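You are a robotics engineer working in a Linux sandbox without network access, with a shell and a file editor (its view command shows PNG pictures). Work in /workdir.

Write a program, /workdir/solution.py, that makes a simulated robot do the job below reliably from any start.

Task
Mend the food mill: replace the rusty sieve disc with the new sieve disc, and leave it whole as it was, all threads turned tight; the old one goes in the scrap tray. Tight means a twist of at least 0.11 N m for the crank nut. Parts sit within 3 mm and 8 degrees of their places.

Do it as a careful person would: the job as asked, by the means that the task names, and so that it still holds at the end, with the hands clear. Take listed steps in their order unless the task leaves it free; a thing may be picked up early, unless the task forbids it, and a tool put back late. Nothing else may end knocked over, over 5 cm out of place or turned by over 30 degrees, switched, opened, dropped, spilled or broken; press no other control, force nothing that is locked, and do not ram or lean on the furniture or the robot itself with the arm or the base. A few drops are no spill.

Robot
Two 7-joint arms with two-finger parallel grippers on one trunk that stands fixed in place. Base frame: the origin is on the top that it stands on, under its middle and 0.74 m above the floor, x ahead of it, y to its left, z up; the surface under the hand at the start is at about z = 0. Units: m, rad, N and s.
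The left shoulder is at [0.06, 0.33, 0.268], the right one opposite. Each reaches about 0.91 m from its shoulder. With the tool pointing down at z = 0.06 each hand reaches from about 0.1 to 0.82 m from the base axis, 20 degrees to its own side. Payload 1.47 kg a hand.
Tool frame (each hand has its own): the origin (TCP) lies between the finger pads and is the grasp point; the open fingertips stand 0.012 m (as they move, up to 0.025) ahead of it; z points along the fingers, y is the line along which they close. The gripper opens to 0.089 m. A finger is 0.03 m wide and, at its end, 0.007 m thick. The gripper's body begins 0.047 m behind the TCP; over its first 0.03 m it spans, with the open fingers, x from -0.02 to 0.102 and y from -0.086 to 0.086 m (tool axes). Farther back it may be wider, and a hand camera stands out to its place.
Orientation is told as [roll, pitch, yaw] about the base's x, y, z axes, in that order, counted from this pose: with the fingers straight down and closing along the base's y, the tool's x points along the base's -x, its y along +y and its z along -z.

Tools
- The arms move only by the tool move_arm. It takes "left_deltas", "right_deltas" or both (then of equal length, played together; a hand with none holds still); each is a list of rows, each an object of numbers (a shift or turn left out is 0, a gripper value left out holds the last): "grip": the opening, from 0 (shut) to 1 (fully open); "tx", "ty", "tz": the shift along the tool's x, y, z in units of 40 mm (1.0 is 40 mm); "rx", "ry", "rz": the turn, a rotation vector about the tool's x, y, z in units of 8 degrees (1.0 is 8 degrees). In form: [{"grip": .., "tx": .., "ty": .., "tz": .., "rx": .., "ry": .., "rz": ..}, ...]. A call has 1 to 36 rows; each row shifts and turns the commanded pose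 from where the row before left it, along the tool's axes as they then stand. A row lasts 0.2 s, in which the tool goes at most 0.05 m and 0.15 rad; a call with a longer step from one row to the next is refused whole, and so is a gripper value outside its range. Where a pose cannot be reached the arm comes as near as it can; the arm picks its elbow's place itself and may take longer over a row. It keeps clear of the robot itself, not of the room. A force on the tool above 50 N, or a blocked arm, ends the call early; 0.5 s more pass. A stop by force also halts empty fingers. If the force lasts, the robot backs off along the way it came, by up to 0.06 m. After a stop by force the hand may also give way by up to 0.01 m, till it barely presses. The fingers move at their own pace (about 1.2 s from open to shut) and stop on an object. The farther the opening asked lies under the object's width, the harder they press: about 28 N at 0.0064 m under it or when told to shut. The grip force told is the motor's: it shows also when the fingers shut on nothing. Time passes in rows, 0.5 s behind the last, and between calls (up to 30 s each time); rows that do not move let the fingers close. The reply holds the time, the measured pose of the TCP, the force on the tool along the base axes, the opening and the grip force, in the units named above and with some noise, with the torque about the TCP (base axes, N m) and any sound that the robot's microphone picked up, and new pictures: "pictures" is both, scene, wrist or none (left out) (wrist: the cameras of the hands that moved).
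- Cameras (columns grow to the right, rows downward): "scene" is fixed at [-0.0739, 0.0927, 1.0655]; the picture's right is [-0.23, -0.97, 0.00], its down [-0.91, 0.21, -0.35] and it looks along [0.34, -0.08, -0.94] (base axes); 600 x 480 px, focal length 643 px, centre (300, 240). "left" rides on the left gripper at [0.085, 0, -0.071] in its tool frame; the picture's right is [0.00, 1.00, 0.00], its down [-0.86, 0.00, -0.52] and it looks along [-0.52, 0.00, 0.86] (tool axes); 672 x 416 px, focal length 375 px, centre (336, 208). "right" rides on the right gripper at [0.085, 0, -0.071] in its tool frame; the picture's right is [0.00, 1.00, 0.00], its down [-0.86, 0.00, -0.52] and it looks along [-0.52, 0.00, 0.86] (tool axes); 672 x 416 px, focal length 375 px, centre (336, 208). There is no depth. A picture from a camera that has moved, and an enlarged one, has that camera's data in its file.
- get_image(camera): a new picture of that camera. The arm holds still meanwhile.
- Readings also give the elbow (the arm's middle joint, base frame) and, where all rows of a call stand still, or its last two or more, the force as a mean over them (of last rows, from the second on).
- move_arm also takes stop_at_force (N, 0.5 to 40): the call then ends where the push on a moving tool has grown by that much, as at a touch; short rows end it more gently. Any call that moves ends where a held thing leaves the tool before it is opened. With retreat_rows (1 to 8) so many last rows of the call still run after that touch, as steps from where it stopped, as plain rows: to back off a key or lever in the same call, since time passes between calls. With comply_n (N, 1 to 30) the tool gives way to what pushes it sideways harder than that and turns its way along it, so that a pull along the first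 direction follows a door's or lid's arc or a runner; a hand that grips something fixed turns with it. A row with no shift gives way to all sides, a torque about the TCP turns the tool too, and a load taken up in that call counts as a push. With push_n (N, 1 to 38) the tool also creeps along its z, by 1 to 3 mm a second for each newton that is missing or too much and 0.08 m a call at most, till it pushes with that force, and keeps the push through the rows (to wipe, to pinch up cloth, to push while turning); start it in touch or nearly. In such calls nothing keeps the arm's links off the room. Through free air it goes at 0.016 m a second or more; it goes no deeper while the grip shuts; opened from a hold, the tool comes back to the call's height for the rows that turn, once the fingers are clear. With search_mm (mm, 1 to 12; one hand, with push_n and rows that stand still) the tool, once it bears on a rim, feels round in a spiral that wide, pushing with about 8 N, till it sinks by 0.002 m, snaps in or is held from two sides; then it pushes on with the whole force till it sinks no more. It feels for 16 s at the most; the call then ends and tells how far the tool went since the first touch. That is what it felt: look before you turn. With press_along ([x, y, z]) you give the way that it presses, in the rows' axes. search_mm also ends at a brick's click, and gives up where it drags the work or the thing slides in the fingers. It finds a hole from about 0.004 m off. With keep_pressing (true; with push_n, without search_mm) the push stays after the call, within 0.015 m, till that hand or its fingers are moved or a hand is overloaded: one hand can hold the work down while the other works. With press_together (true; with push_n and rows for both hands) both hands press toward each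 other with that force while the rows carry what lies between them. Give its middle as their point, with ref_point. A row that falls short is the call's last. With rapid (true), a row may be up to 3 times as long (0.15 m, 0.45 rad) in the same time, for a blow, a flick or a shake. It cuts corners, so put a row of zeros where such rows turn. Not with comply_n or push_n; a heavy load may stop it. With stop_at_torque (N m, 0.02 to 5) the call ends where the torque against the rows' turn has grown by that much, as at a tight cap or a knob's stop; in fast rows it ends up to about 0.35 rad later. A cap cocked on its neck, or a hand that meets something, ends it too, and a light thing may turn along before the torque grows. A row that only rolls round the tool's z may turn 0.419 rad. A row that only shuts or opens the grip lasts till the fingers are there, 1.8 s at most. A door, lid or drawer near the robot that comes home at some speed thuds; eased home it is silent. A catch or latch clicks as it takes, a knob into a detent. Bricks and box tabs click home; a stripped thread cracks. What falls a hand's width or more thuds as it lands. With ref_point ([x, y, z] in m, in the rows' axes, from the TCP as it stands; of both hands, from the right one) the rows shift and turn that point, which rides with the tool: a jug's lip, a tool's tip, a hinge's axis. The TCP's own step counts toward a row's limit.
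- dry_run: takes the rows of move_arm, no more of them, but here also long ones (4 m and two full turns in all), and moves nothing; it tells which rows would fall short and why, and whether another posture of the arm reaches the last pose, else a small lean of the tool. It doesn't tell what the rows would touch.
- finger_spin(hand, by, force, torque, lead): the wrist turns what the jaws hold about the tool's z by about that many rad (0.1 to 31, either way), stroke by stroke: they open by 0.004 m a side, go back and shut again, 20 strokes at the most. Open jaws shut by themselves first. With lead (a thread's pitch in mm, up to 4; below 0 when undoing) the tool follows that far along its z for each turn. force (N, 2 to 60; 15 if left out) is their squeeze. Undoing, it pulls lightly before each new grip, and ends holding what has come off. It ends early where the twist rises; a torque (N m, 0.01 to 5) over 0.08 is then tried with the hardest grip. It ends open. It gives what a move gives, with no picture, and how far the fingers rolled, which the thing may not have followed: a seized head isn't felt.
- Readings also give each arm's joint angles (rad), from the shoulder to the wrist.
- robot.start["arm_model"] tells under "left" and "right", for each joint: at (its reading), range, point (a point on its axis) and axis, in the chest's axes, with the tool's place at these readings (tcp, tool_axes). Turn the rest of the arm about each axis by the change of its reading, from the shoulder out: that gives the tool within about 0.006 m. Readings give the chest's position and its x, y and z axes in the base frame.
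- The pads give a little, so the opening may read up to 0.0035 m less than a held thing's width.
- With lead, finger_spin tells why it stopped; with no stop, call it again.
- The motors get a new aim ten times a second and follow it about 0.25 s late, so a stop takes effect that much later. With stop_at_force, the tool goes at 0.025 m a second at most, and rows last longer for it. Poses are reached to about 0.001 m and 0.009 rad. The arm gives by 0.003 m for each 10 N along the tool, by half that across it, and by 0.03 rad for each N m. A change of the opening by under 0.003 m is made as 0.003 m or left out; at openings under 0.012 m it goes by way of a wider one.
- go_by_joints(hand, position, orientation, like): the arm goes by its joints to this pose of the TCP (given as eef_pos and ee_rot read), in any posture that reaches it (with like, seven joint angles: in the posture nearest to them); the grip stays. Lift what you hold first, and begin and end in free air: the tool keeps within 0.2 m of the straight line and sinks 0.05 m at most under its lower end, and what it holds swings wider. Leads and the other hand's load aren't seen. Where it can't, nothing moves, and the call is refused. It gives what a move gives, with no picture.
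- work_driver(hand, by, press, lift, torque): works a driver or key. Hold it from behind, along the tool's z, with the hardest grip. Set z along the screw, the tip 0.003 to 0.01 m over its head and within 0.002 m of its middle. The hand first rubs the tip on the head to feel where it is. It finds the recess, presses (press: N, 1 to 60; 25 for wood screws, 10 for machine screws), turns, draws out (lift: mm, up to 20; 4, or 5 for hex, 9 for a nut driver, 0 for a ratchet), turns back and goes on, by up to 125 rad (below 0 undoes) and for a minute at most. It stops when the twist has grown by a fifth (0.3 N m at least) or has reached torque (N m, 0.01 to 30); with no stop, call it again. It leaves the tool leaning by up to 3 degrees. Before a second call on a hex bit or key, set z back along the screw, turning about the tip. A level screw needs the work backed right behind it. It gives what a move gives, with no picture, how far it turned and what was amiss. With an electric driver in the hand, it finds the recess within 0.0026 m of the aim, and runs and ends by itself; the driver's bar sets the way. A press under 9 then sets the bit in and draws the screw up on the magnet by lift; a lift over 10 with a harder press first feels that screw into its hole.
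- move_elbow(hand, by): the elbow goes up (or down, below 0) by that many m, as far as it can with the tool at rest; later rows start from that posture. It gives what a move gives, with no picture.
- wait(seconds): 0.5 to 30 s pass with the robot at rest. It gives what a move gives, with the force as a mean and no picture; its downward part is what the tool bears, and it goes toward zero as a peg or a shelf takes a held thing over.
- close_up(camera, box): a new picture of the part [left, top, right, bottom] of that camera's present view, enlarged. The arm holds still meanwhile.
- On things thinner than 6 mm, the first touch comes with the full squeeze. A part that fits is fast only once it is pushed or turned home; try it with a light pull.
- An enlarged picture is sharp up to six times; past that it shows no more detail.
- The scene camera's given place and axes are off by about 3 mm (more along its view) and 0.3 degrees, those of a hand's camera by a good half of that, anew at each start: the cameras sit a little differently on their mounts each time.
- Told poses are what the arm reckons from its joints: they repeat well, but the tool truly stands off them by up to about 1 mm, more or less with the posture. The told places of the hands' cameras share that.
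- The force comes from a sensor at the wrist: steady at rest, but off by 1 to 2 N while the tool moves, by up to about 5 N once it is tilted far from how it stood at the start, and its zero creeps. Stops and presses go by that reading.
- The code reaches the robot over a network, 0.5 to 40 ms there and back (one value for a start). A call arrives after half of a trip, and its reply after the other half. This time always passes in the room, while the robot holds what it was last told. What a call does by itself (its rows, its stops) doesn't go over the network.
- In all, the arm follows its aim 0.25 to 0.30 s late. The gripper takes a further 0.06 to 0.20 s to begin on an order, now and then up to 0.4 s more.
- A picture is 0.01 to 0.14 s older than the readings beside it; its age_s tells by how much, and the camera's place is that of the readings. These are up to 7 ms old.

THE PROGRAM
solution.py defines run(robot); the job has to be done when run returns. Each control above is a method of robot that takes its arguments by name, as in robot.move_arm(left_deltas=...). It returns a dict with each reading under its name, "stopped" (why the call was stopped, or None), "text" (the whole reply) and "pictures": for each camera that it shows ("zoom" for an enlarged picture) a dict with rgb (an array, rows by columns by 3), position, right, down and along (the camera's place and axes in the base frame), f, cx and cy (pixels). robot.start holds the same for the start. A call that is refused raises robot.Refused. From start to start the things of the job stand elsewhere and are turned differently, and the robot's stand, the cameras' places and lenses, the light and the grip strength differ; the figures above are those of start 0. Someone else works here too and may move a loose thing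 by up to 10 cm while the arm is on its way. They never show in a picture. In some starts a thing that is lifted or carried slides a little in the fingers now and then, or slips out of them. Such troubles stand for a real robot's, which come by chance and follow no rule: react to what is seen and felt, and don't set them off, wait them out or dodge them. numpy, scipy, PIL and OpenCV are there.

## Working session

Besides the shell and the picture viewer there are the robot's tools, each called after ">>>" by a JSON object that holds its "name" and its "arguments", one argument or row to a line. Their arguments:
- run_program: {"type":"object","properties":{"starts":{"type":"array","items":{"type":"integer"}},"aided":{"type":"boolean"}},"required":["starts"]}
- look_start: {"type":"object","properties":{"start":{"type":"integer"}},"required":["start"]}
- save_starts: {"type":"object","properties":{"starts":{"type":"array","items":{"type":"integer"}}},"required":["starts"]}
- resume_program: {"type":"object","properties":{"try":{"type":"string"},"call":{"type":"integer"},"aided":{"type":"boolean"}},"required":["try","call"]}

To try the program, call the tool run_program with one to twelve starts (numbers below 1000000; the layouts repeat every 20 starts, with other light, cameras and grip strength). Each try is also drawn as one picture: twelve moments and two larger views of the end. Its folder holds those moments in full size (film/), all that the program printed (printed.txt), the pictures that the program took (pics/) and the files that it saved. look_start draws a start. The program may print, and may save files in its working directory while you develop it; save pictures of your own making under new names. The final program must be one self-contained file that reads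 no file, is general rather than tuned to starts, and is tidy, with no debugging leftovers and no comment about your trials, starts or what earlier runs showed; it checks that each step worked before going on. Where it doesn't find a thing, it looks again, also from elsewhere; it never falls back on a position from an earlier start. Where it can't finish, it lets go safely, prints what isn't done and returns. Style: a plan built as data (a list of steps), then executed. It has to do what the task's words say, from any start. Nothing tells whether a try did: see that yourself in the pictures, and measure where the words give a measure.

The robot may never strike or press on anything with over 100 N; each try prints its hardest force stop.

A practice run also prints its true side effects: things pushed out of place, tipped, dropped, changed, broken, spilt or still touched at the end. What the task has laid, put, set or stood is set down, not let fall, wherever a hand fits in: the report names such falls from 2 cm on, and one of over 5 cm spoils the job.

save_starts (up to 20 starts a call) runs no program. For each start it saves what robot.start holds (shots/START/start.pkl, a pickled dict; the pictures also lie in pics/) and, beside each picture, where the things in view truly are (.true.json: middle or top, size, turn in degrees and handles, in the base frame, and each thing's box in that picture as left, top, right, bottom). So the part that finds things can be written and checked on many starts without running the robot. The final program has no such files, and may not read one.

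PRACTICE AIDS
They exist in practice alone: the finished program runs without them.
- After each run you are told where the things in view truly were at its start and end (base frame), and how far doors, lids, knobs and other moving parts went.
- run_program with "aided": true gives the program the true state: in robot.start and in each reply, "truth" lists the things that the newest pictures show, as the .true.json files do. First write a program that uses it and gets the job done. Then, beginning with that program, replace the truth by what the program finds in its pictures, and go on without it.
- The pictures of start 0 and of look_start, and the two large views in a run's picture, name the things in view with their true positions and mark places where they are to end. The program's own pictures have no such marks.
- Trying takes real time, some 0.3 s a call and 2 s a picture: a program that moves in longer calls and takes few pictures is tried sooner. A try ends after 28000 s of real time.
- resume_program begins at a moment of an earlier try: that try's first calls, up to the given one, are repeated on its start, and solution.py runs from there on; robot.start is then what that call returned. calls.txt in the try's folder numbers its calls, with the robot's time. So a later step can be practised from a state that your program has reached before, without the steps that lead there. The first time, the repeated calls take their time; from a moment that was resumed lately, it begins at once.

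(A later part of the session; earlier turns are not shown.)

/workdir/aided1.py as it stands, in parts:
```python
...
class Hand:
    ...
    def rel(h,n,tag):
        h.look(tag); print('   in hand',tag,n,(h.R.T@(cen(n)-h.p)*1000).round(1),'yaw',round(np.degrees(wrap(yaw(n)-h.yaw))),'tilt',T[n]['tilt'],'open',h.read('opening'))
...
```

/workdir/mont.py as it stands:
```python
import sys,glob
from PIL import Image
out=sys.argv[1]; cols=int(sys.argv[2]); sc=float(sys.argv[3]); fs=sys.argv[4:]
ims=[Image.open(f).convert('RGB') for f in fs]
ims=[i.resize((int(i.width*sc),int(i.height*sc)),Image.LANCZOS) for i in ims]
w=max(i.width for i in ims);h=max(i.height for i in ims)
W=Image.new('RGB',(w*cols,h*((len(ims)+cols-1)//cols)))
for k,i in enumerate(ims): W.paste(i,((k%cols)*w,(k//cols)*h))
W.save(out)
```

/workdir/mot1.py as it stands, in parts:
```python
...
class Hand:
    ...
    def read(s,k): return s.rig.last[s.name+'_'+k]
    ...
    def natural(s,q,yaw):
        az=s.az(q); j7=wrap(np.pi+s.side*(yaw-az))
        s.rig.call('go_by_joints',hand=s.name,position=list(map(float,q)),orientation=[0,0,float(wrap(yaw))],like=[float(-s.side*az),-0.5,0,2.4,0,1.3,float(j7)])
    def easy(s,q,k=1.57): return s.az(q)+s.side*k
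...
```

```bash
cd /workdir; d=$(ls -d runs/*start3 | tail -1); cat $d/printed.txt | cut -c1-220 | head -27
```

```text
open 10.0 [ 0.223  -0.0891  0.1363] yaw 15.7 F [-0.4, 0.1, 0.5] Tq [-0.02, -0.05, 0.0] o 0.05 j7 -2.154 [0.247, -0.044, 0.059] y-110.0|[0.222, -0.089, 0.117] y-110.0|[0.211, -0.119, 0.11] y-110.0
shut 11.4 [ 0.2229 -0.0889  0.1364] yaw 15.7 F [-0.6, 0.5, 0.5] Tq [0.01, -0.06, -0.01] o 0.0295 j7 -2.152 [0.247, -0.044, 0.059] y-110.0|[0.222, -0.089, 0.117] y-110.0|[0.211, -0.119, 0.111] y-110.0
undo 12.5 [ 0.2229 -0.0888  0.1364] yaw 19.5 F [-0.6, 0.2, 0.3] Tq [0.0, -0.04, -0.18] o 0.0295 j7 -2.211 [0.247, -0.044, 0.059] y-110.0|[0.222, -0.089, 0.117] y-106.0|[0.211, -0.119, 0.111] y-109.0
undo 13.7 [ 0.2229 -0.0888  0.1365] yaw 23.6 F [-0.6, 0.1, 0.5] Tq [0.03, -0.03, -0.17] o 0.0295 j7 -2.274 [0.247, -0.044, 0.059] y-110.0|[0.222, -0.089, 0.117] y-102.0|[0.211, -0.119, 0.111] y-109.0
undo 14.8 [ 0.2229 -0.0887  0.1365] yaw 27.7 F [-0.4, 0.1, 0.3] Tq [-0.02, -0.05, -0.14] o 0.0295 j7 -2.339 [0.247, -0.044, 0.059] y-110.0|[0.222, -0.089, 0.117] y-98.0|[0.211, -0.119, 0.11] y-109.0
undo 15.9 [ 0.2229 -0.0887  0.1365] yaw 31.8 F [-0.4, 0.1, 0.2] Tq [0.02, 0.0, -0.09] o 0.0295 j7 -2.402 [0.247, -0.044, 0.059] y-110.0|[0.222, -0.089, 0.117] y-94.0|[0.211, -0.119, 0.11] y-109.0
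undo 17.1 [ 0.2228 -0.0886  0.1365] yaw 35.8 F [-0.2, -0.3, 0.7] Tq [0.07, 0.0, -0.08] o 0.0295 j7 -2.464 [0.247, -0.044, 0.059] y-110.0|[0.222, -0.089, 0.117] y-90.0|[0.211, -0.119, 0.11] y-109.0
undo 18.2 [ 0.2228 -0.0886  0.1365] yaw 39.8 F [-0.2, 0.0, 0.4] Tq [0.03, -0.04, -0.05] o 0.0295 j7 -2.525 [0.247, -0.044, 0.059] y-110.0|[0.222, -0.089, 0.117] y-86.0|[0.211, -0.119, 0.11] y-109.0
undo 19.3 [ 0.2226 -0.0887  0.1364] yaw 44.0 F [-0.5, -0.1, 0.4] Tq [0.05, -0.03, -0.01] o 0.0295 j7 -2.592 [0.247, -0.044, 0.059] y-110.0|[0.222, -0.089, 0.117] y-82.0|[0.212, -0.119, 0.11] y-108.0
undo 20.5 [ 0.2225 -0.0887  0.1364] yaw 47.7 F [-0.2, -0.1, 0.4] Tq [0.03, 0.01, 0.0] o 0.0295 j7 -2.649 [0.247, -0.044, 0.059] y-110.0|[0.222, -0.089, 0.117] y-78.0|[0.212, -0.119, 0.11] y-108.0
do 21.6 [ 0.2226 -0.0887  0.1364] yaw 43.9 F [-0.1, 0.1, 0.5] Tq [-0.03, -0.03, 0.01] o 0.0295 j7 -2.592 [0.247, -0.044, 0.059] y-110.0|[0.222, -0.089, 0.117] y-82.0|[0.211, -0.119, 0.11] y-109.0
do 22.7 [ 0.2226 -0.0888  0.1364] yaw 39.9 F [-0.3, -0.1, 0.5] Tq [-0.01, -0.07, 0.04] o 0.0295 j7 -2.531 [0.247, -0.044, 0.059] y-110.0|[0.222, -0.089, 0.117] y-86.0|[0.211, -0.119, 0.11] y-110.0
do 23.9 [ 0.2226 -0.0888  0.1364] yaw 36.0 F [-0.1, 0.0, 0.3] Tq [-0.04, -0.03, 0.08] o 0.0295 j7 -2.471 [0.247, -0.044, 0.059] y-110.0|[0.222, -0.089, 0.117] y-90.0|[0.211, -0.119, 0.11] y-111.0
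do 25.0 [ 0.2226 -0.0889  0.1364] yaw 32.1 F [0.0, -0.3, 0.6] Tq [0.0, -0.05, 0.11] o 0.0295 j7 -2.412 [0.247, -0.044, 0.059] y-110.0|[0.222, -0.089, 0.117] y-94.0|[0.211, -0.119, 0.11] y-111.0
do 26.1 [ 0.2227 -0.0889  0.1364] yaw 28.3 F [0.0, -0.7, 0.4] Tq [0.07, -0.01, 0.12] o 0.0295 j7 -2.354 [0.247, -0.044, 0.059] y-110.0|[0.222, -0.089, 0.117] y-97.0|[0.211, -0.119, 0.11] y-111.0
do 27.3 [ 0.2227 -0.089   0.1364] yaw 24.5 F [0.6, -0.6, 0.3] Tq [0.06, 0.06, 0.13] o 0.0295 j7 -2.297 [0.247, -0.044, 0.059] y-110.0|[0.222, -0.089, 0.117] y-101.0|[0.211, -0.119, 0.111] y-111.0
do 28.4 [ 0.2227 -0.089   0.1363] yaw 20.1 F [0.3, -0.4, 0.6] Tq [0.05, 0.01, 0.15] o 0.0295 j7 -2.232 [0.247, -0.044, 0.059] y-110.0|[0.222, -0.089, 0.117] y-105.0|[0.211, -0.119, 0.111] y-111.0
do 29.6 [ 0.2224 -0.0891  0.1363] yaw 16.2 F [-1.9, -2.1, 1.7] Tq [-0.02, 0.02, 0.11] o 0.0293 j7 -2.171 [0.247, -0.044, 0.059] y-110.0|[0.222, -0.089, 0.117] y-106.0|[0.211, -0.119, 0.111] y-111.0
do 30.7 [ 0.2225 -0.0892  0.1364] yaw 12.2 F [-0.6, -0.2, 0.6] Tq [-0.05, 0.01, 0.05] o 0.0288 j7 -2.11 [0.247, -0.044, 0.059] y-110.0|[0.222, -0.089, 0.117] y-106.0|[0.211, -0.119, 0.111] y-111.0
do 31.8 [ 0.2226 -0.0892  0.1364] yaw 8.3 F [0.0, 0.0, 0.2] Tq [-0.02, -0.03, 0.12] o 0.028 j7 -2.037 [0.247, -0.044, 0.059] y-110.0|[0.222, -0.089, 0.117] y-106.0|[0.211, -0.119, 0.111] y-111.0
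do 33.0 [ 0.2226 -0.0892  0.1364] yaw 4.2 F [0.4, -0.3, 0.1] Tq [0.05, 0.01, 0.12] o 0.028 j7 -1.976 [0.247, -0.044, 0.059] y-110.0|[0.222, -0.089, 0.117] y-110.0|[0.211, -0.119, 0.111] y-111.0
do 34.1 [ 0.2221 -0.0892  0.1365] yaw 0.4 F [-1.7, -0.3, 0.6] Tq [0.02, -0.02, 0.32] o 0.0275 j7 -1.916 [0.249, -0.045, 0.059] y-112.0|[0.222, -0.089, 0.117] y-112.0|[0.209, -0.119, 0.111] y-113.0
back 35.2 [ 0.2223 -0.089   0.1365] yaw 0.8 F [-2.1, -2.0, 1.1] Tq [0.0, 0.01, -0.12] o 0.0275 j7 -1.922 [0.249, -0.044, 0.059] y-112.0|[0.222, -0.089, 0.117] y-112.0|[0.209, -0.118, 0.111] y-113.0
back 36.4 [ 0.2224 -0.0891  0.1365] yaw 1.6 F [-0.3, 0.3, 0.0] Tq [-0.03, 0.01, -0.19] o 0.0275 j7 -1.934 [0.249, -0.044, 0.059] y-112.0|[0.222, -0.089, 0.117] y-111.0|[0.209, -0.118, 0.111] y-113.0
back 37.5 [ 0.2224 -0.0891  0.1365] yaw 2.6 F [-0.3, 0.0, 0.3] Tq [0.01, -0.01, -0.18] o 0.0275 j7 -1.95 [0.249, -0.044, 0.059] y-112.0|[0.222, -0.089, 0.117] y-110.0|[0.21, -0.119, 0.111] y-113.0
stroke 39.7 [ 0.2217 -0.0888  0.1369] yaw 115.2 F [0.5, -4.5, 1.3] Tq [0.08, 0.04, -0.02] o 0.0275 j7 -3.063 [0.246, -0.043, 0.059] y-108.0|[0.222, -0.089, 0.117] y2.0|[0.213, -0.12, 0.11] y-106.0
regrip 45.5 [ 0.2227 -0.0892  0.1373] yaw -148.8 F [1.7, -2.5, 0.5] Tq [-0.01, -0.08, -0.01] o 0.0288 j7 1.213 [0.246, -0.043, 0.059] y-108.0|[0.222, -0.089, 0.117] y3.0|[0.213, -0.12, 0.11] y-106.0
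```

```bash
cd /workdir
p=runs/011_start2/pics; python3 mont.py a.png 3 0.75 $p/002_left.png $p/005_left.png $p/009_right.png $p/011_right.png $p/014_right.png $p/016_right.png $p/019_right.png $p/052_right.png $p/093_left.png
```

```text
(no output)
```

View /workdir/a.png

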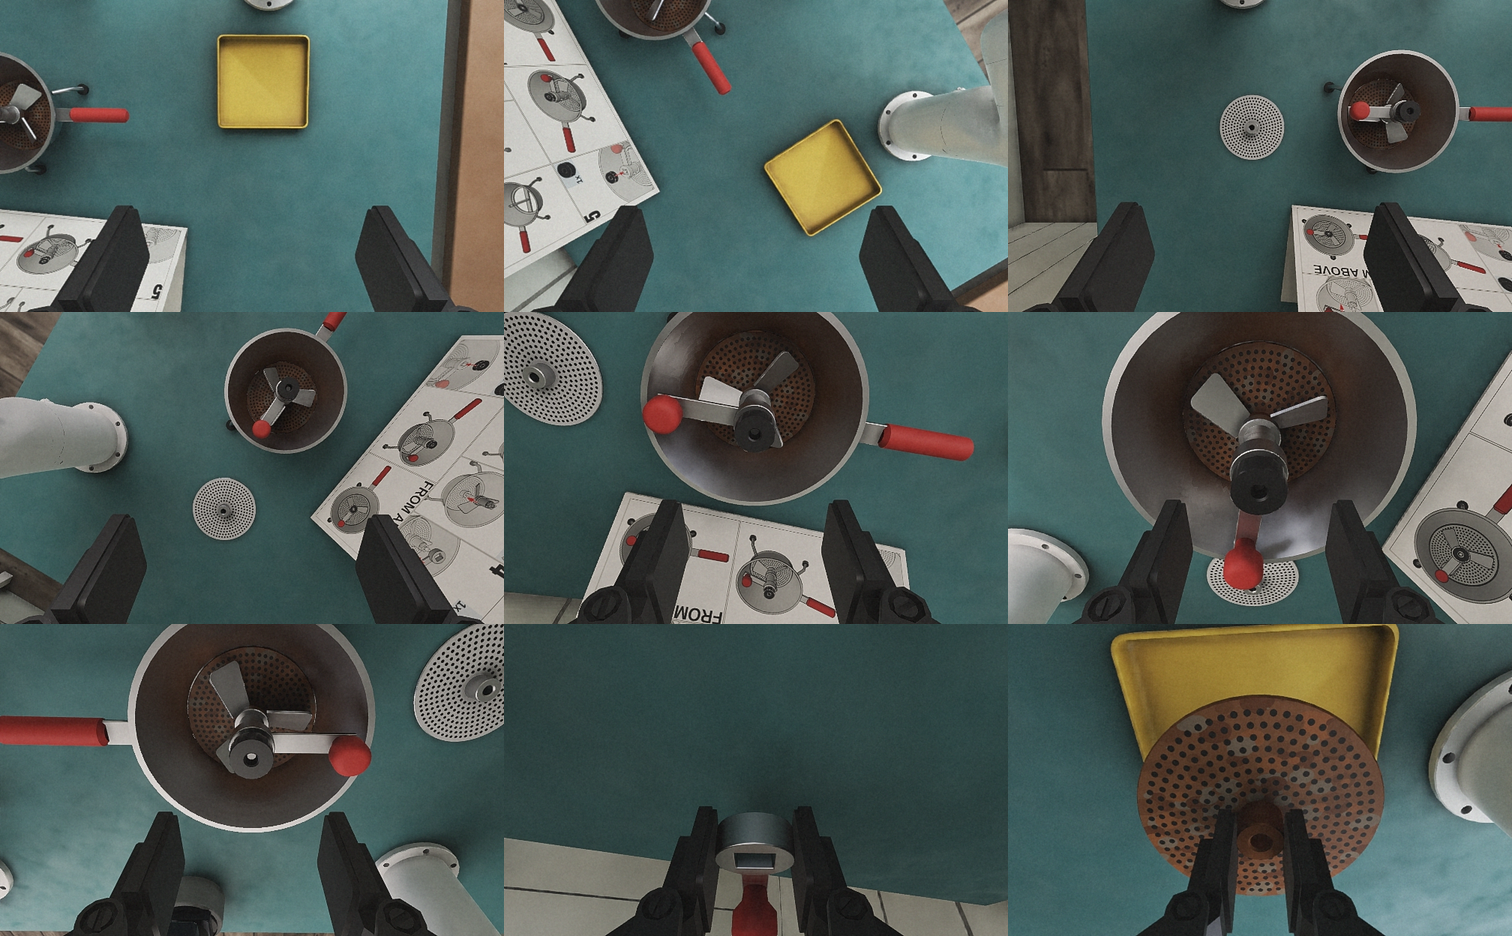

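```bash
mkdir -p /workdir/src; cd /workdir; cat > src/a_head.py <<'E'
"""Mends the food mill: takes it apart, swaps the sieve disc and builds it up again.

Everything is found in the pictures of the hand cameras, by fitting edge models of the parts.
Units are m, rad, N and s; places are in the robot's base frame.
"""
from dataclasses import dataclass, field

import cv2
import numpy as np
from scipy.spatial.transform import Rotation

UP = np.array([0.0, 0.0, 1.0])
DOWN = np.diag([-1.0, 1.0, -1.0])      # the tool's axes with the fingers straight down


def wrap(angle, period=2 * np.pi):
    return (angle + period / 2) % period - period / 2


def heading(angle):
    return np.array([np.cos(angle), np.sin(angle), 0.0])


def turned(vector):
    return Rotation.from_rotvec(vector).as_matrix()


def at_height(point, z):
    return np.array([point[0], point[1], z])


def apart(a, b):
    """Distance of two places as seen from above."""
    return float(np.hypot(a[0] - b[0], a[1] - b[1]))


@dataclass
class Pose:
    p: np.ndarray
    R: np.ndarray = field(default_factory=lambda: np.eye(3))

    @staticmethod
    def upright(point, yaw=0.0):
        return Pose(np.array(point, float), turned(yaw * UP))

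    def __matmul__(self, other):
        return Pose(self.p + self.R @ other.p, self.R @ other.R)

    def inverse(self):
        return Pose(-self.R.T @ self.p, self.R.T)

    def apply(self, points):
        return np.asarray(points) @ self.R.T + self.p

    def nudged(self, step, pivot=np.zeros(3)):
        """Shifted by step[:3] and turned by step[3:] (base axes) about a point of its own."""
        R = turned(step[3:]) @ self.R
        return Pose(self.apply(pivot) + step[:3] - R @ pivot, R)

    @property
    def yaw(self):
        return float(np.arctan2(self.R[1, 0] - self.R[0, 1], self.R[0, 0] + self.R[1, 1]))

    @property
    def tilt(self):
        return float(np.arccos(np.clip(self.R[2, 2], -1, 1)))

E
cat > src/b_shape.py <<'E'

# ---------------------------------------------------------------- shapes of the things

class Shape:
    """The edges of a thing, in its own frame, and the solids that may hide them."""

    def __init__(self, pivot_z=0.0):
        self.points, self.tangents = np.zeros((0, 3)), np.zeros((0, 3))
        self.tubes, self.solids = [], []
        self.pivot = np.array([0.0, 0.0, pivot_z])

    def edge(self, points, tangents):
        self.points = np.vstack([self.points, points])
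        self.tangents = np.vstack([self.tangents, tangents])

    def circle(self, radius, z, count, x=0.0):
        a = (np.arange(count) + 0.5) * 2 * np.pi / count
        self.edge(np.c_[x + radius * np.cos(a), radius * np.sin(a), np.full(count, z)],
                  np.c_[-np.sin(a), np.cos(a), np.zeros(count)])

    def line(self, a, b, count):
        a, b = np.array(a, float), np.array(b, float)
        t = np.linspace(0.12, 0.88, count)[:, None]
        self.edge(a + t * (b - a), np.tile((b - a) / np.linalg.norm(b - a), (count, 1)))

    def square(self, half, z, count):
        corners = [(half, half, z), (-half, half, z), (-half, -half, z), (half, -half, z)]
        for k in range(4):
            self.line(corners[k - 1], corners[k], count)

    def tube(self, radius, a, b, count):
        """A round rod from a to b, of which the outline is seen."""
        self.tubes.append((radius, np.array(a, float), np.array(b, float), count))

    def cylinder(self, radius, z0, z1, x=0.0, bore=0.0):
        def inside(p):
            r = np.hypot(p[..., 0] - x, p[..., 1])
            return (r < radius) & (r >= bore) & (p[..., 2] > z0) & (p[..., 2] < z1)
        self.solids.append(inside)

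    def box(self, low, high, frame=None):
        def inside(p):
            p = p if frame is None else frame.inverse().apply(p)
            return np.all((p > low) & (p < high), axis=-1)
        self.solids.append(inside)

    def outline(self, pose, eye):
        """Edge points and their tangents in the thing's own frame, as seen from eye."""
        eye = pose.inverse().apply(eye)
        points, tangents = [self.points], [self.tangents]
        for radius, a, b, count in self.tubes:
            axis = (b - a) / np.linalg.norm(b - a)
            out = (eye - a) - axis * ((eye - a) @ axis)
            distance = np.linalg.norm(out)
            if distance < 2 * radius:
                continue
            out, c = out / distance, radius / distance
            for side in (-1, 1):
                offset = radius * (c * out + side * np.sqrt(1 - c * c) * np.cross(axis, out))
                points.append(a + offset + np.linspace(0.08, 0.92, count)[:, None] * (b - a))
                tangents.append(np.tile(axis, (count, 1)))
        return np.vstack(points), np.vstack(tangents)

    def hides(self, pose, points, eye):
        """Which of the points (base frame) this thing hides from the eye."""
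        back = pose.inverse()
        points, eye = back.apply(points), back.apply(eye)
        rays = eye - points
        rays /= np.linalg.norm(rays, axis=1, keepdims=True)
        steps = np.r_[np.arange(0.0012, 0.02, 0.0008), np.arange(0.02, 0.13, 0.002)]
        probes = points[:, None] + steps[None, :, None] * rays[:, None]
        hidden = np.zeros(len(points), bool)
        for inside in self.solids:
            hidden |= inside(probes).any(axis=1)
        return hidden

E
cat > src/d_view.py <<'E'

# ---------------------------------------------------------------- pictures

def finger_reach(opening):
    """How far the fingertips stand ahead of the TCP."""
    return float(np.interp(opening, [0, 0.02, 0.033, 0.05, 0.07, 0.089],
                           [0.0246, 0.0256, 0.025, 0.0231, 0.019, 0.0126]))


def finger_corners(opening, side):
    """Boxes (as corner points, tool frame) that enclose one finger."""
    tip, inner = finger_reach(opening) + 0.0015, opening / 2 - 0.001
    boxes = [(0.0165, 0.0100, tip - 0.022, tip), (0.0175, 0.0165, tip - 0.045, tip - 0.020),
             (0.0185, 0.0330, tip - 0.058, tip - 0.040), (0.0185, 0.0600, tip - 0.075, tip - 0.056)]
    return [np.array([[x, side * y, z] for x in (-half, half) for y in (inner, inner + thick) for z in (z0, z1)])
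            for half, thick, z0, z1 in boxes]


class View:
    """A picture with its camera. mount is the camera's true place in the frame of its told one."""

    def __init__(self, picture, tool=None, opening=0.0, mount=None):
        self.rgb = np.ascontiguousarray(picture['rgb'])
        axes = np.array([picture['right'], picture['down'], picture['along']], float).T
        self.told = Pose(np.array(picture['position'], float), Rotation.from_matrix(axes).as_matrix())
        self.f, self.centre = picture['f'], np.array([picture['cx'], picture['cy']]) - 0.5
        self.tool, self.opening = tool, opening
        self.remount(mount or Pose(np.zeros(3)))
        self.grain = max(1.0, self.f / 1000)
        self.tone = cv2.GaussianBlur(np.log(self.rgb.astype(np.float32) + 25), (0, 0), 0.8 * self.grain)
        self.free = self._free_of_fingers()
        self._fields = {}

    def remount(self, mount):
        self.camera = self.told @ mount

    def _free_of_fingers(self):
        free = np.ones(self.rgb.shape[:2], np.uint8)
        for side in (-1, 1) if self.tool else ():
            for corners in finger_corners(self.opening, side):
                hull = cv2.convexHull(self.project(self.tool.apply(corners)).astype(np.int32))
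                cv2.fillConvexPoly(free, hull, 0)
        free[:3] = free[-3:] = free[:, :3] = free[:, -3:] = 0
        return free

    def project(self, points):
        local = self.camera.inverse().apply(points)
        return self.centre + self.f * local[..., :2] / np.maximum(local[..., 2:], 0.005)

    def on_level(self, pixels, z):
        """Where the rays through these pixels meet the level z."""
        pixels = np.asarray(pixels, float)
        rays = np.concatenate([(pixels - self.centre) / self.f, np.ones(pixels.shape[:-1] + (1,))], -1)
        rays = rays @ self.camera.R.T
        return self.camera.p + rays * (z - self.camera.p[2]) / np.minimum(rays[..., 2:], -1e-3)

    def pixel_size(self, point):
        return float(np.linalg.norm(point - self.camera.p)) / self.f

    def sample(self, image, pixels, nearest=False):
        flat = np.clip(pixels, -9, 9000).reshape(-1, 2).astype(np.float32)
        count, width = len(flat), 4096
        flat = np.vstack([flat, np.zeros((-count % width, 2), np.float32)]).reshape(-1, width, 2)
        values = cv2.remap(image, flat, None, cv2.INTER_NEAREST if nearest else cv2.INTER_LINEAR)
        return values.reshape((-1,) + image.shape[2:])[:count].reshape(pixels.shape[:-1] + image.shape[2:])

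    def sees(self, points):
        return self.sample(self.free, self.project(points), nearest=True) > 0

    def edge_field(self, blur=0.0):
        """Per pixel, the edge's direction as a doubled angle, with a length of 0 to 1 for its clearness."""
        if blur not in self._fields:
            if blur:
                spread = cv2.GaussianBlur(self.edge_field(), (0, 0), blur)
                self._fields[blur] = spread * np.sqrt(1 + (blur / (1.5 * self.grain)) ** 2)
            else:
                gx = cv2.Sobel(self.tone, cv2.CV_32F, 1, 0) * self.grain / 8
                gy = cv2.Sobel(self.tone, cv2.CV_32F, 0, 1) * self.grain / 8
                xx, yy, xy = (gx * gx).sum(2), (gy * gy).sum(2), (gx * gy).sum(2)
                weight = self.free / (xx + yy + 0.06 ** 2)
                self._fields[blur] = np.dstack([(xx - yy) * weight, 2 * xy * weight]).astype(np.float32)
        return self._fields[blur]

    def normals(self, points, tangents):
        pixels = self.project(points)
        along = self.project(points + 1e-4 * tangents) - pixels
        along /= np.linalg.norm(along, axis=-1, keepdims=True) + 1e-9
        return pixels, np.stack([-along[..., 1], along[..., 0]], -1)

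    def visible_edges(self, shape, pose, others=()):
        points, tangents = shape.outline(pose, self.camera.p)
        keep = self.sees(pose.apply(points))
        points, tangents = points[keep], tangents[keep]
        for other, where in [(shape, pose), *others]:
            keep = ~other.hides(where, pose.apply(points), self.camera.p)
            points, tangents = points[keep], tangents[keep]
        return points, tangents

    def nearest_edges(self, pixels, normals, reach):
        """For each pixel, the offset along its normal to the best edge in reach, and that edge's clearness."""
        step = 0.5 * self.grain
        offsets = np.arange(-round(reach / step) - 2, round(reach / step) + 3) * step
        across = pixels[:, None] + offsets[None, :, None] * normals[:, None]
        side = np.c_[normals[:, 1], -normals[:, 0]][:, None] * self.grain
        profile = sum(self.sample(self.tone, across + k * side) for k in (-2, -1, 0, 1, 2)) / 5
        slope = np.linalg.norm(profile[:, 2:] - profile[:, :-2], axis=2)
        before, middle, after = slope[:, :-2], slope[:, 1:-1], slope[:, 2:]
        clearness = middle ** 2 / (middle ** 2 + 0.05 ** 2)
        merit = np.sqrt(middle) * ((middle >= before) & (middle > after)) * np.exp(-(offsets[2:-2] / reach) ** 2)
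        rows, best = np.arange(len(pixels)), merit.argmax(axis=1)
        bend = (before - 2 * middle + after)[rows, best]
        shift = np.clip(0.5 * (before - after)[rows, best] / np.minimum(bend, -1e-6), -0.5, 0.5)
        return offsets[2:-2][best] + shift * step, clearness[rows, best] * (merit[rows, best] > 0)


# ---------------------------------------------------------------- fitting shapes to pictures

def agreement(view, points, tangents, shifts, blur=0.0):
    """How well edges of the picture lie along the given ones (0 to 1), for each of the shifts."""
    if len(points) < 12:
        return np.zeros(len(shifts))
    _, n = view.normals(points, tangents)
    found = view.sample(view.edge_field(blur), view.project(points[None] + shifts[:, None]))
    return (found[..., 0] * (n[:, 0] ** 2 - n[:, 1] ** 2) + found[..., 1] * 2 * n[:, 0] * n[:, 1]).mean(axis=1)


def quality(view, shape, pose, others=()):
    points, tangents = view.visible_edges(shape, pose, others)
    return float(agreement(view, pose.apply(points), tangents @ pose.R.T, np.zeros((1, 3)))[0])


def search(view, shape, guesses, span, others=()):
    """Slides each guessed pose over a grid (span: half its sides); gives the best place of each, best first."""
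    span = np.array(span, float)
    pixel = view.pixel_size(guesses[0].apply(shape.pivot))
    step = max(1.6 * view.grain * pixel, 2 * (np.prod(span[span > 0]) / 1500) ** (1 / np.count_nonzero(span)))
    axes = [np.arange(-round(s / step), round(s / step) + 1) * step for s in span]
    shifts = np.stack(np.meshgrid(*axes), -1).reshape(-1, 3)
    blur = round(0.5 * step / pixel * 2) / 2
    found = []
    for pose in guesses:
        points, tangents = view.visible_edges(shape, pose, others)
        scores = agreement(view, pose.apply(points), tangents @ pose.R.T, shifts, blur)
        found.append((float(scores.max()), Pose(pose.p + shifts[scores.argmax()], pose.R)))
    return sorted(found, key=lambda item: -item[0])


def pull(view, points, tangents, reach):
    """Where the picture's edges pull these points to: targets, normals and weights (per pixel)."""
    pixels, normals = view.normals(points, tangents)
    offsets, clearness = view.nearest_edges(pixels, normals, reach * view.grain)
    weights = np.sqrt(clearness / (1 + (offsets / (0.5 * reach * view.grain)) ** 2)) / (2.0 * view.grain)
    return pixels + offsets[:, None] * normals, normals, weights


def gauss_newton(misfit, state, slack):
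    """One step for the state, whose parts may stray from zero by about slack (0: fixed)."""
    free = np.flatnonzero(slack)
    base = misfit(state)
    columns = np.array([(misfit(state + 1e-5 * np.eye(len(state))[k]) - base) / 1e-5 for k in free]).T
    prior = 1 / np.asarray(slack, float)[free] ** 2
    state = state.copy()
    state[free] -= np.linalg.solve(columns.T @ columns + np.diag(prior), columns.T @ base + prior * state[free])
    return state


def refine(views, shape, guess, slack, others=(), reaches=(4, 3, 2, 2, 1.5, 1.5)):
    """The pose near guess that lays the shape's edges on those of the views; slack is for x, y, z and the turns."""
    state = np.zeros(6)
    for turn, reach in enumerate(reaches):
        pose = guess.nudged(state, shape.pivot)
        if turn % 3 == 0:
            edges = [(view, *view.visible_edges(shape, pose, others)) for view in views]
            edges = [item for item in edges if len(item[1]) >= 12]
            if not edges:
                break
        pulls = [pull(view, pose.apply(points), tangents @ pose.R.T, reach) for view, points, tangents in edges]

        def misfit(trial):
            moved = guess.nudged(trial, shape.pivot)
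            return np.concatenate([((view.project(moved.apply(points)) - targets) * normals).sum(1) * weights
                                   for (view, points, _), (targets, normals, weights) in zip(edges, pulls)])
        state = gauss_newton(misfit, state, slack)
    return guess.nudged(state, shape.pivot)

E
cat > dev.py <<'E'
import numpy as np, cv2, json, glob, os, pickle
from PIL import Image
def src(*names): return ''.join(open(f).read() for f in sorted(glob.glob('/workdir/src/*.py')) if not names or os.path.basename(f)[0] in names)
CAM=np.array([[0,1,0],[-0.8547,0,-0.5191],[-0.5191,0,0.8547]]).T
def loadpic(path):
    d=json.load(open(path[:-4]+'.json')); d['rgb']=np.array(Image.open(path).convert('RGB')); return d
def toolof(G,d):
    R=np.array([d['right'],d['down'],d['along']]).T@CAM.T
    return G['Pose'](np.array(d['position'])-R@np.array([0.0854,0,-0.0705]),R)
def view(G,path,opening=0.05,mount=None):
    d=loadpic(path); return G['View'](d,toolof(G,d),opening,mount)
def draw(v,items,scale=2,crop=None,fingers=False):
    im=cv2.resize(v.rgb,None,fx=scale,fy=scale,interpolation=cv2.INTER_CUBIC)
    if fingers:
        e=cv2.resize(v.free,None,fx=scale,fy=scale,interpolation=cv2.INTER_NEAREST); e=cv2.morphologyEx(e,cv2.MORPH_GRADIENT,np.ones((2,2),np.uint8))>0; im[e]=(0,128,255)
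    for k,it in enumerate(items):
        sh,pose=it[:2]; p,t=v.visible_edges(sh,pose,it[2] if len(it)>2 else ())
        if len(p)==0: continue
        for q in (v.project(pose.apply(p))+0.5)*scale-0.5: cv2.circle(im,(int(round(q[0]*16)),int(round(q[1]*16))),20,[(0,255,0),(255,0,255),(255,255,0),(0,255,255)][k%4],-1,cv2.LINE_AA,4)
    if crop is not None:
        c=((v.project(np.array(crop[0]))+0.5)*scale).astype(int); w,h=crop[1]
        x=np.clip(c[0]-w//2,0,max(0,im.shape[1]-w)); y=np.clip(c[1]-h//2,0,max(0,im.shape[0]-h)); im=im[y:y+h,x:x+w]
    return im
def sheet(ims,cols,out='/workdir/a.png'):
    w=max(i.shape[1] for i in ims);h=max(i.shape[0] for i in ims)
    W=np.zeros((h*((len(ims)+cols-1)//cols),w*cols,3),np.uint8)
    for k,i in enumerate(ims): W[(k//cols)*h:(k//cols)*h+i.shape[0],(k%cols)*w:(k%cols)*w+i.shape[1]]=i
    Image.fromarray(W).save(out)
E
cat > t1.py <<'E'
from dev import *
exec(src('a','b','d')); G=globals()
def rim(ro,ri,z):
    s=Shape(z); s.circle(ro,z,120); s.circle(ri,z,120); return s
def nutm(z,r=0.0147,rb=0.0053):
    s=Shape(z); s.circle(r,z,40); s.circle(rb,z,16); return s
def bundle(vs,c,withnut=True):
    # coarse geometry
    best=[]
    v=vs[-1]
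    for ro in np.arange(0.084,0.098,0.001):
        for z in np.arange(0.085,0.11,0.002):
            best.append((sum(search(v,rim(ro,ro-0.005,z),[Pose.upright(c)],[0.004,0.004,0])[0][0] for v in vs[-3:]),ro,z))
    best.sort(reverse=True); _,ro,z=best[0]
    def un(x): return Pose(x[:3],turned(x[3:6])),c+np.r_[x[6:8],0],ro+x[8],ro-0.005+x[9],z+x[10]
    x=np.zeros(12); slack=np.r_[[0.003]*3,[0.005]*3,0.01,0.01,0.01,0.01,0.01,0.0]
    def pts(x):
        m,cc,a,b,zz=un(x); s=rim(a,b,zz)
        if withnut: n=nutm(0.1257); s.edge(n.points,n.tangents)
        return m,s.points+cc,s.tangents
    for it,reach in enumerate((5,4,3,3,2,2,2,1.5,1.5,1.5)):
        m,P,T=pts(x); data=[]
        for v in vs:
            v.remount(m); k=v.sees(P); data.append((v,k,pull(v,P[k],T[k],reach)))
        def mis(x,raw=False):
            m,P,T=pts(x); out=[]
            for v,k,(t,n,w) in data:
                v.remount(m); out.append(((v.project(P[k])-t)*n).sum(1)*(1 if raw else w))
            return out if raw else np.concatenate(out)
        x=gauss_newton(mis,x,slack)
    m,cc,a,b,zz=un(x)
    print('mount mm',(x[:3]*1e3).round(2),'deg',np.degrees(x[3:6]).round(2),'c',cc.round(4),'ro',round(a,4),'ri',round(b,4),'z',round(zz,4),'res',[round(float(np.median(abs(r))),2) for r in mis(x,True)])
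    return m,cc,rim(a,b,zz)
p='runs/011_start2/pics/'
vs=[view(G,p+n+'.png',o) for n,o in (('009_right',.0888),('011_right',.0888),('014_right',.06),('016_right',.06),('019_right',.06),('022_right',.05))]
m,c,s=bundle(vs,np.array([0.309,-0.09,0])); pickle.dump((m.p,m.R),open('m2r.pkl','wb'))
sheet([draw(v,[(s,Pose(c)),(nutm(.1257),Pose(c))],1,fingers=True) for v in vs[2:]],2)
vs=[view(G,p+n+'.png',o) for n,o in (('078_left',.06),('080_left',.06),('082_left',.06),('085_left',.04))]
m,c,s=bundle(vs,np.array([0.3067,-0.097,0]),False); pickle.dump((m.p,m.R),open('m2l.pkl','wb'))
vs=[view(G,'runs/002_start12/pics/'+n+'.png',.0888) for n in ('011_right','014_right','016_right')]
m,c,s=bundle(vs,np.array([0.399,-0.044,0]))
vs=[view(G,'runs/'+n+'.png',o) for n,o in (('005_start9/pics/043_right',.05),('005_start9/pics/047_right',.05),('004_start9/pics/028_right',.03),('006_start9/pics/072_right',.05),('006_start9/pics/094_right',.05))]
m,c,s=bundle(vs,np.array([0.313,-0.0685,0]),False); pickle.dump((m.p,m.R),open('m9r.pkl','wb'))
E
time python3 t1.py
```

```text
mount mm [-0.05  1.1  -0.6 ] deg [0.12 0.08 0.18] c [ 0.3086 -0.0911  0.    ] ro 0.0919 ri 0.0868 z 0.0925 res [0.22, 0.42, 0.12, 0.22, 0.25, 0.36]
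mount mm [ 0.01 -1.7  -0.82] deg [ 0.05 -0.02 -0.02] c [ 0.306 -0.098  0.   ] ro 0.092 ri 0.0868 z 0.0908 res [0.07, 0.11, 0.19, 0.15]
mount mm [-0.06 -0.17  1.05] deg [-0.07  0.13  0.24] c [ 0.3993 -0.0451  0.    ] ro 0.0921 ri 0.0869 z 0.0922 res [0.16, 0.48, 0.39]
mount mm [ 0.4  -1.74  2.39] deg [-0.1  -0.19  0.33] c [ 0.3134 -0.0689  0.    ] ro 0.0911 ri 0.0859 z 0.091 res [0.27, 0.16, 0.33, 0.24, 0.27]
real	0m5.043s
user	0m4.997s
sys	0m0.117s
```

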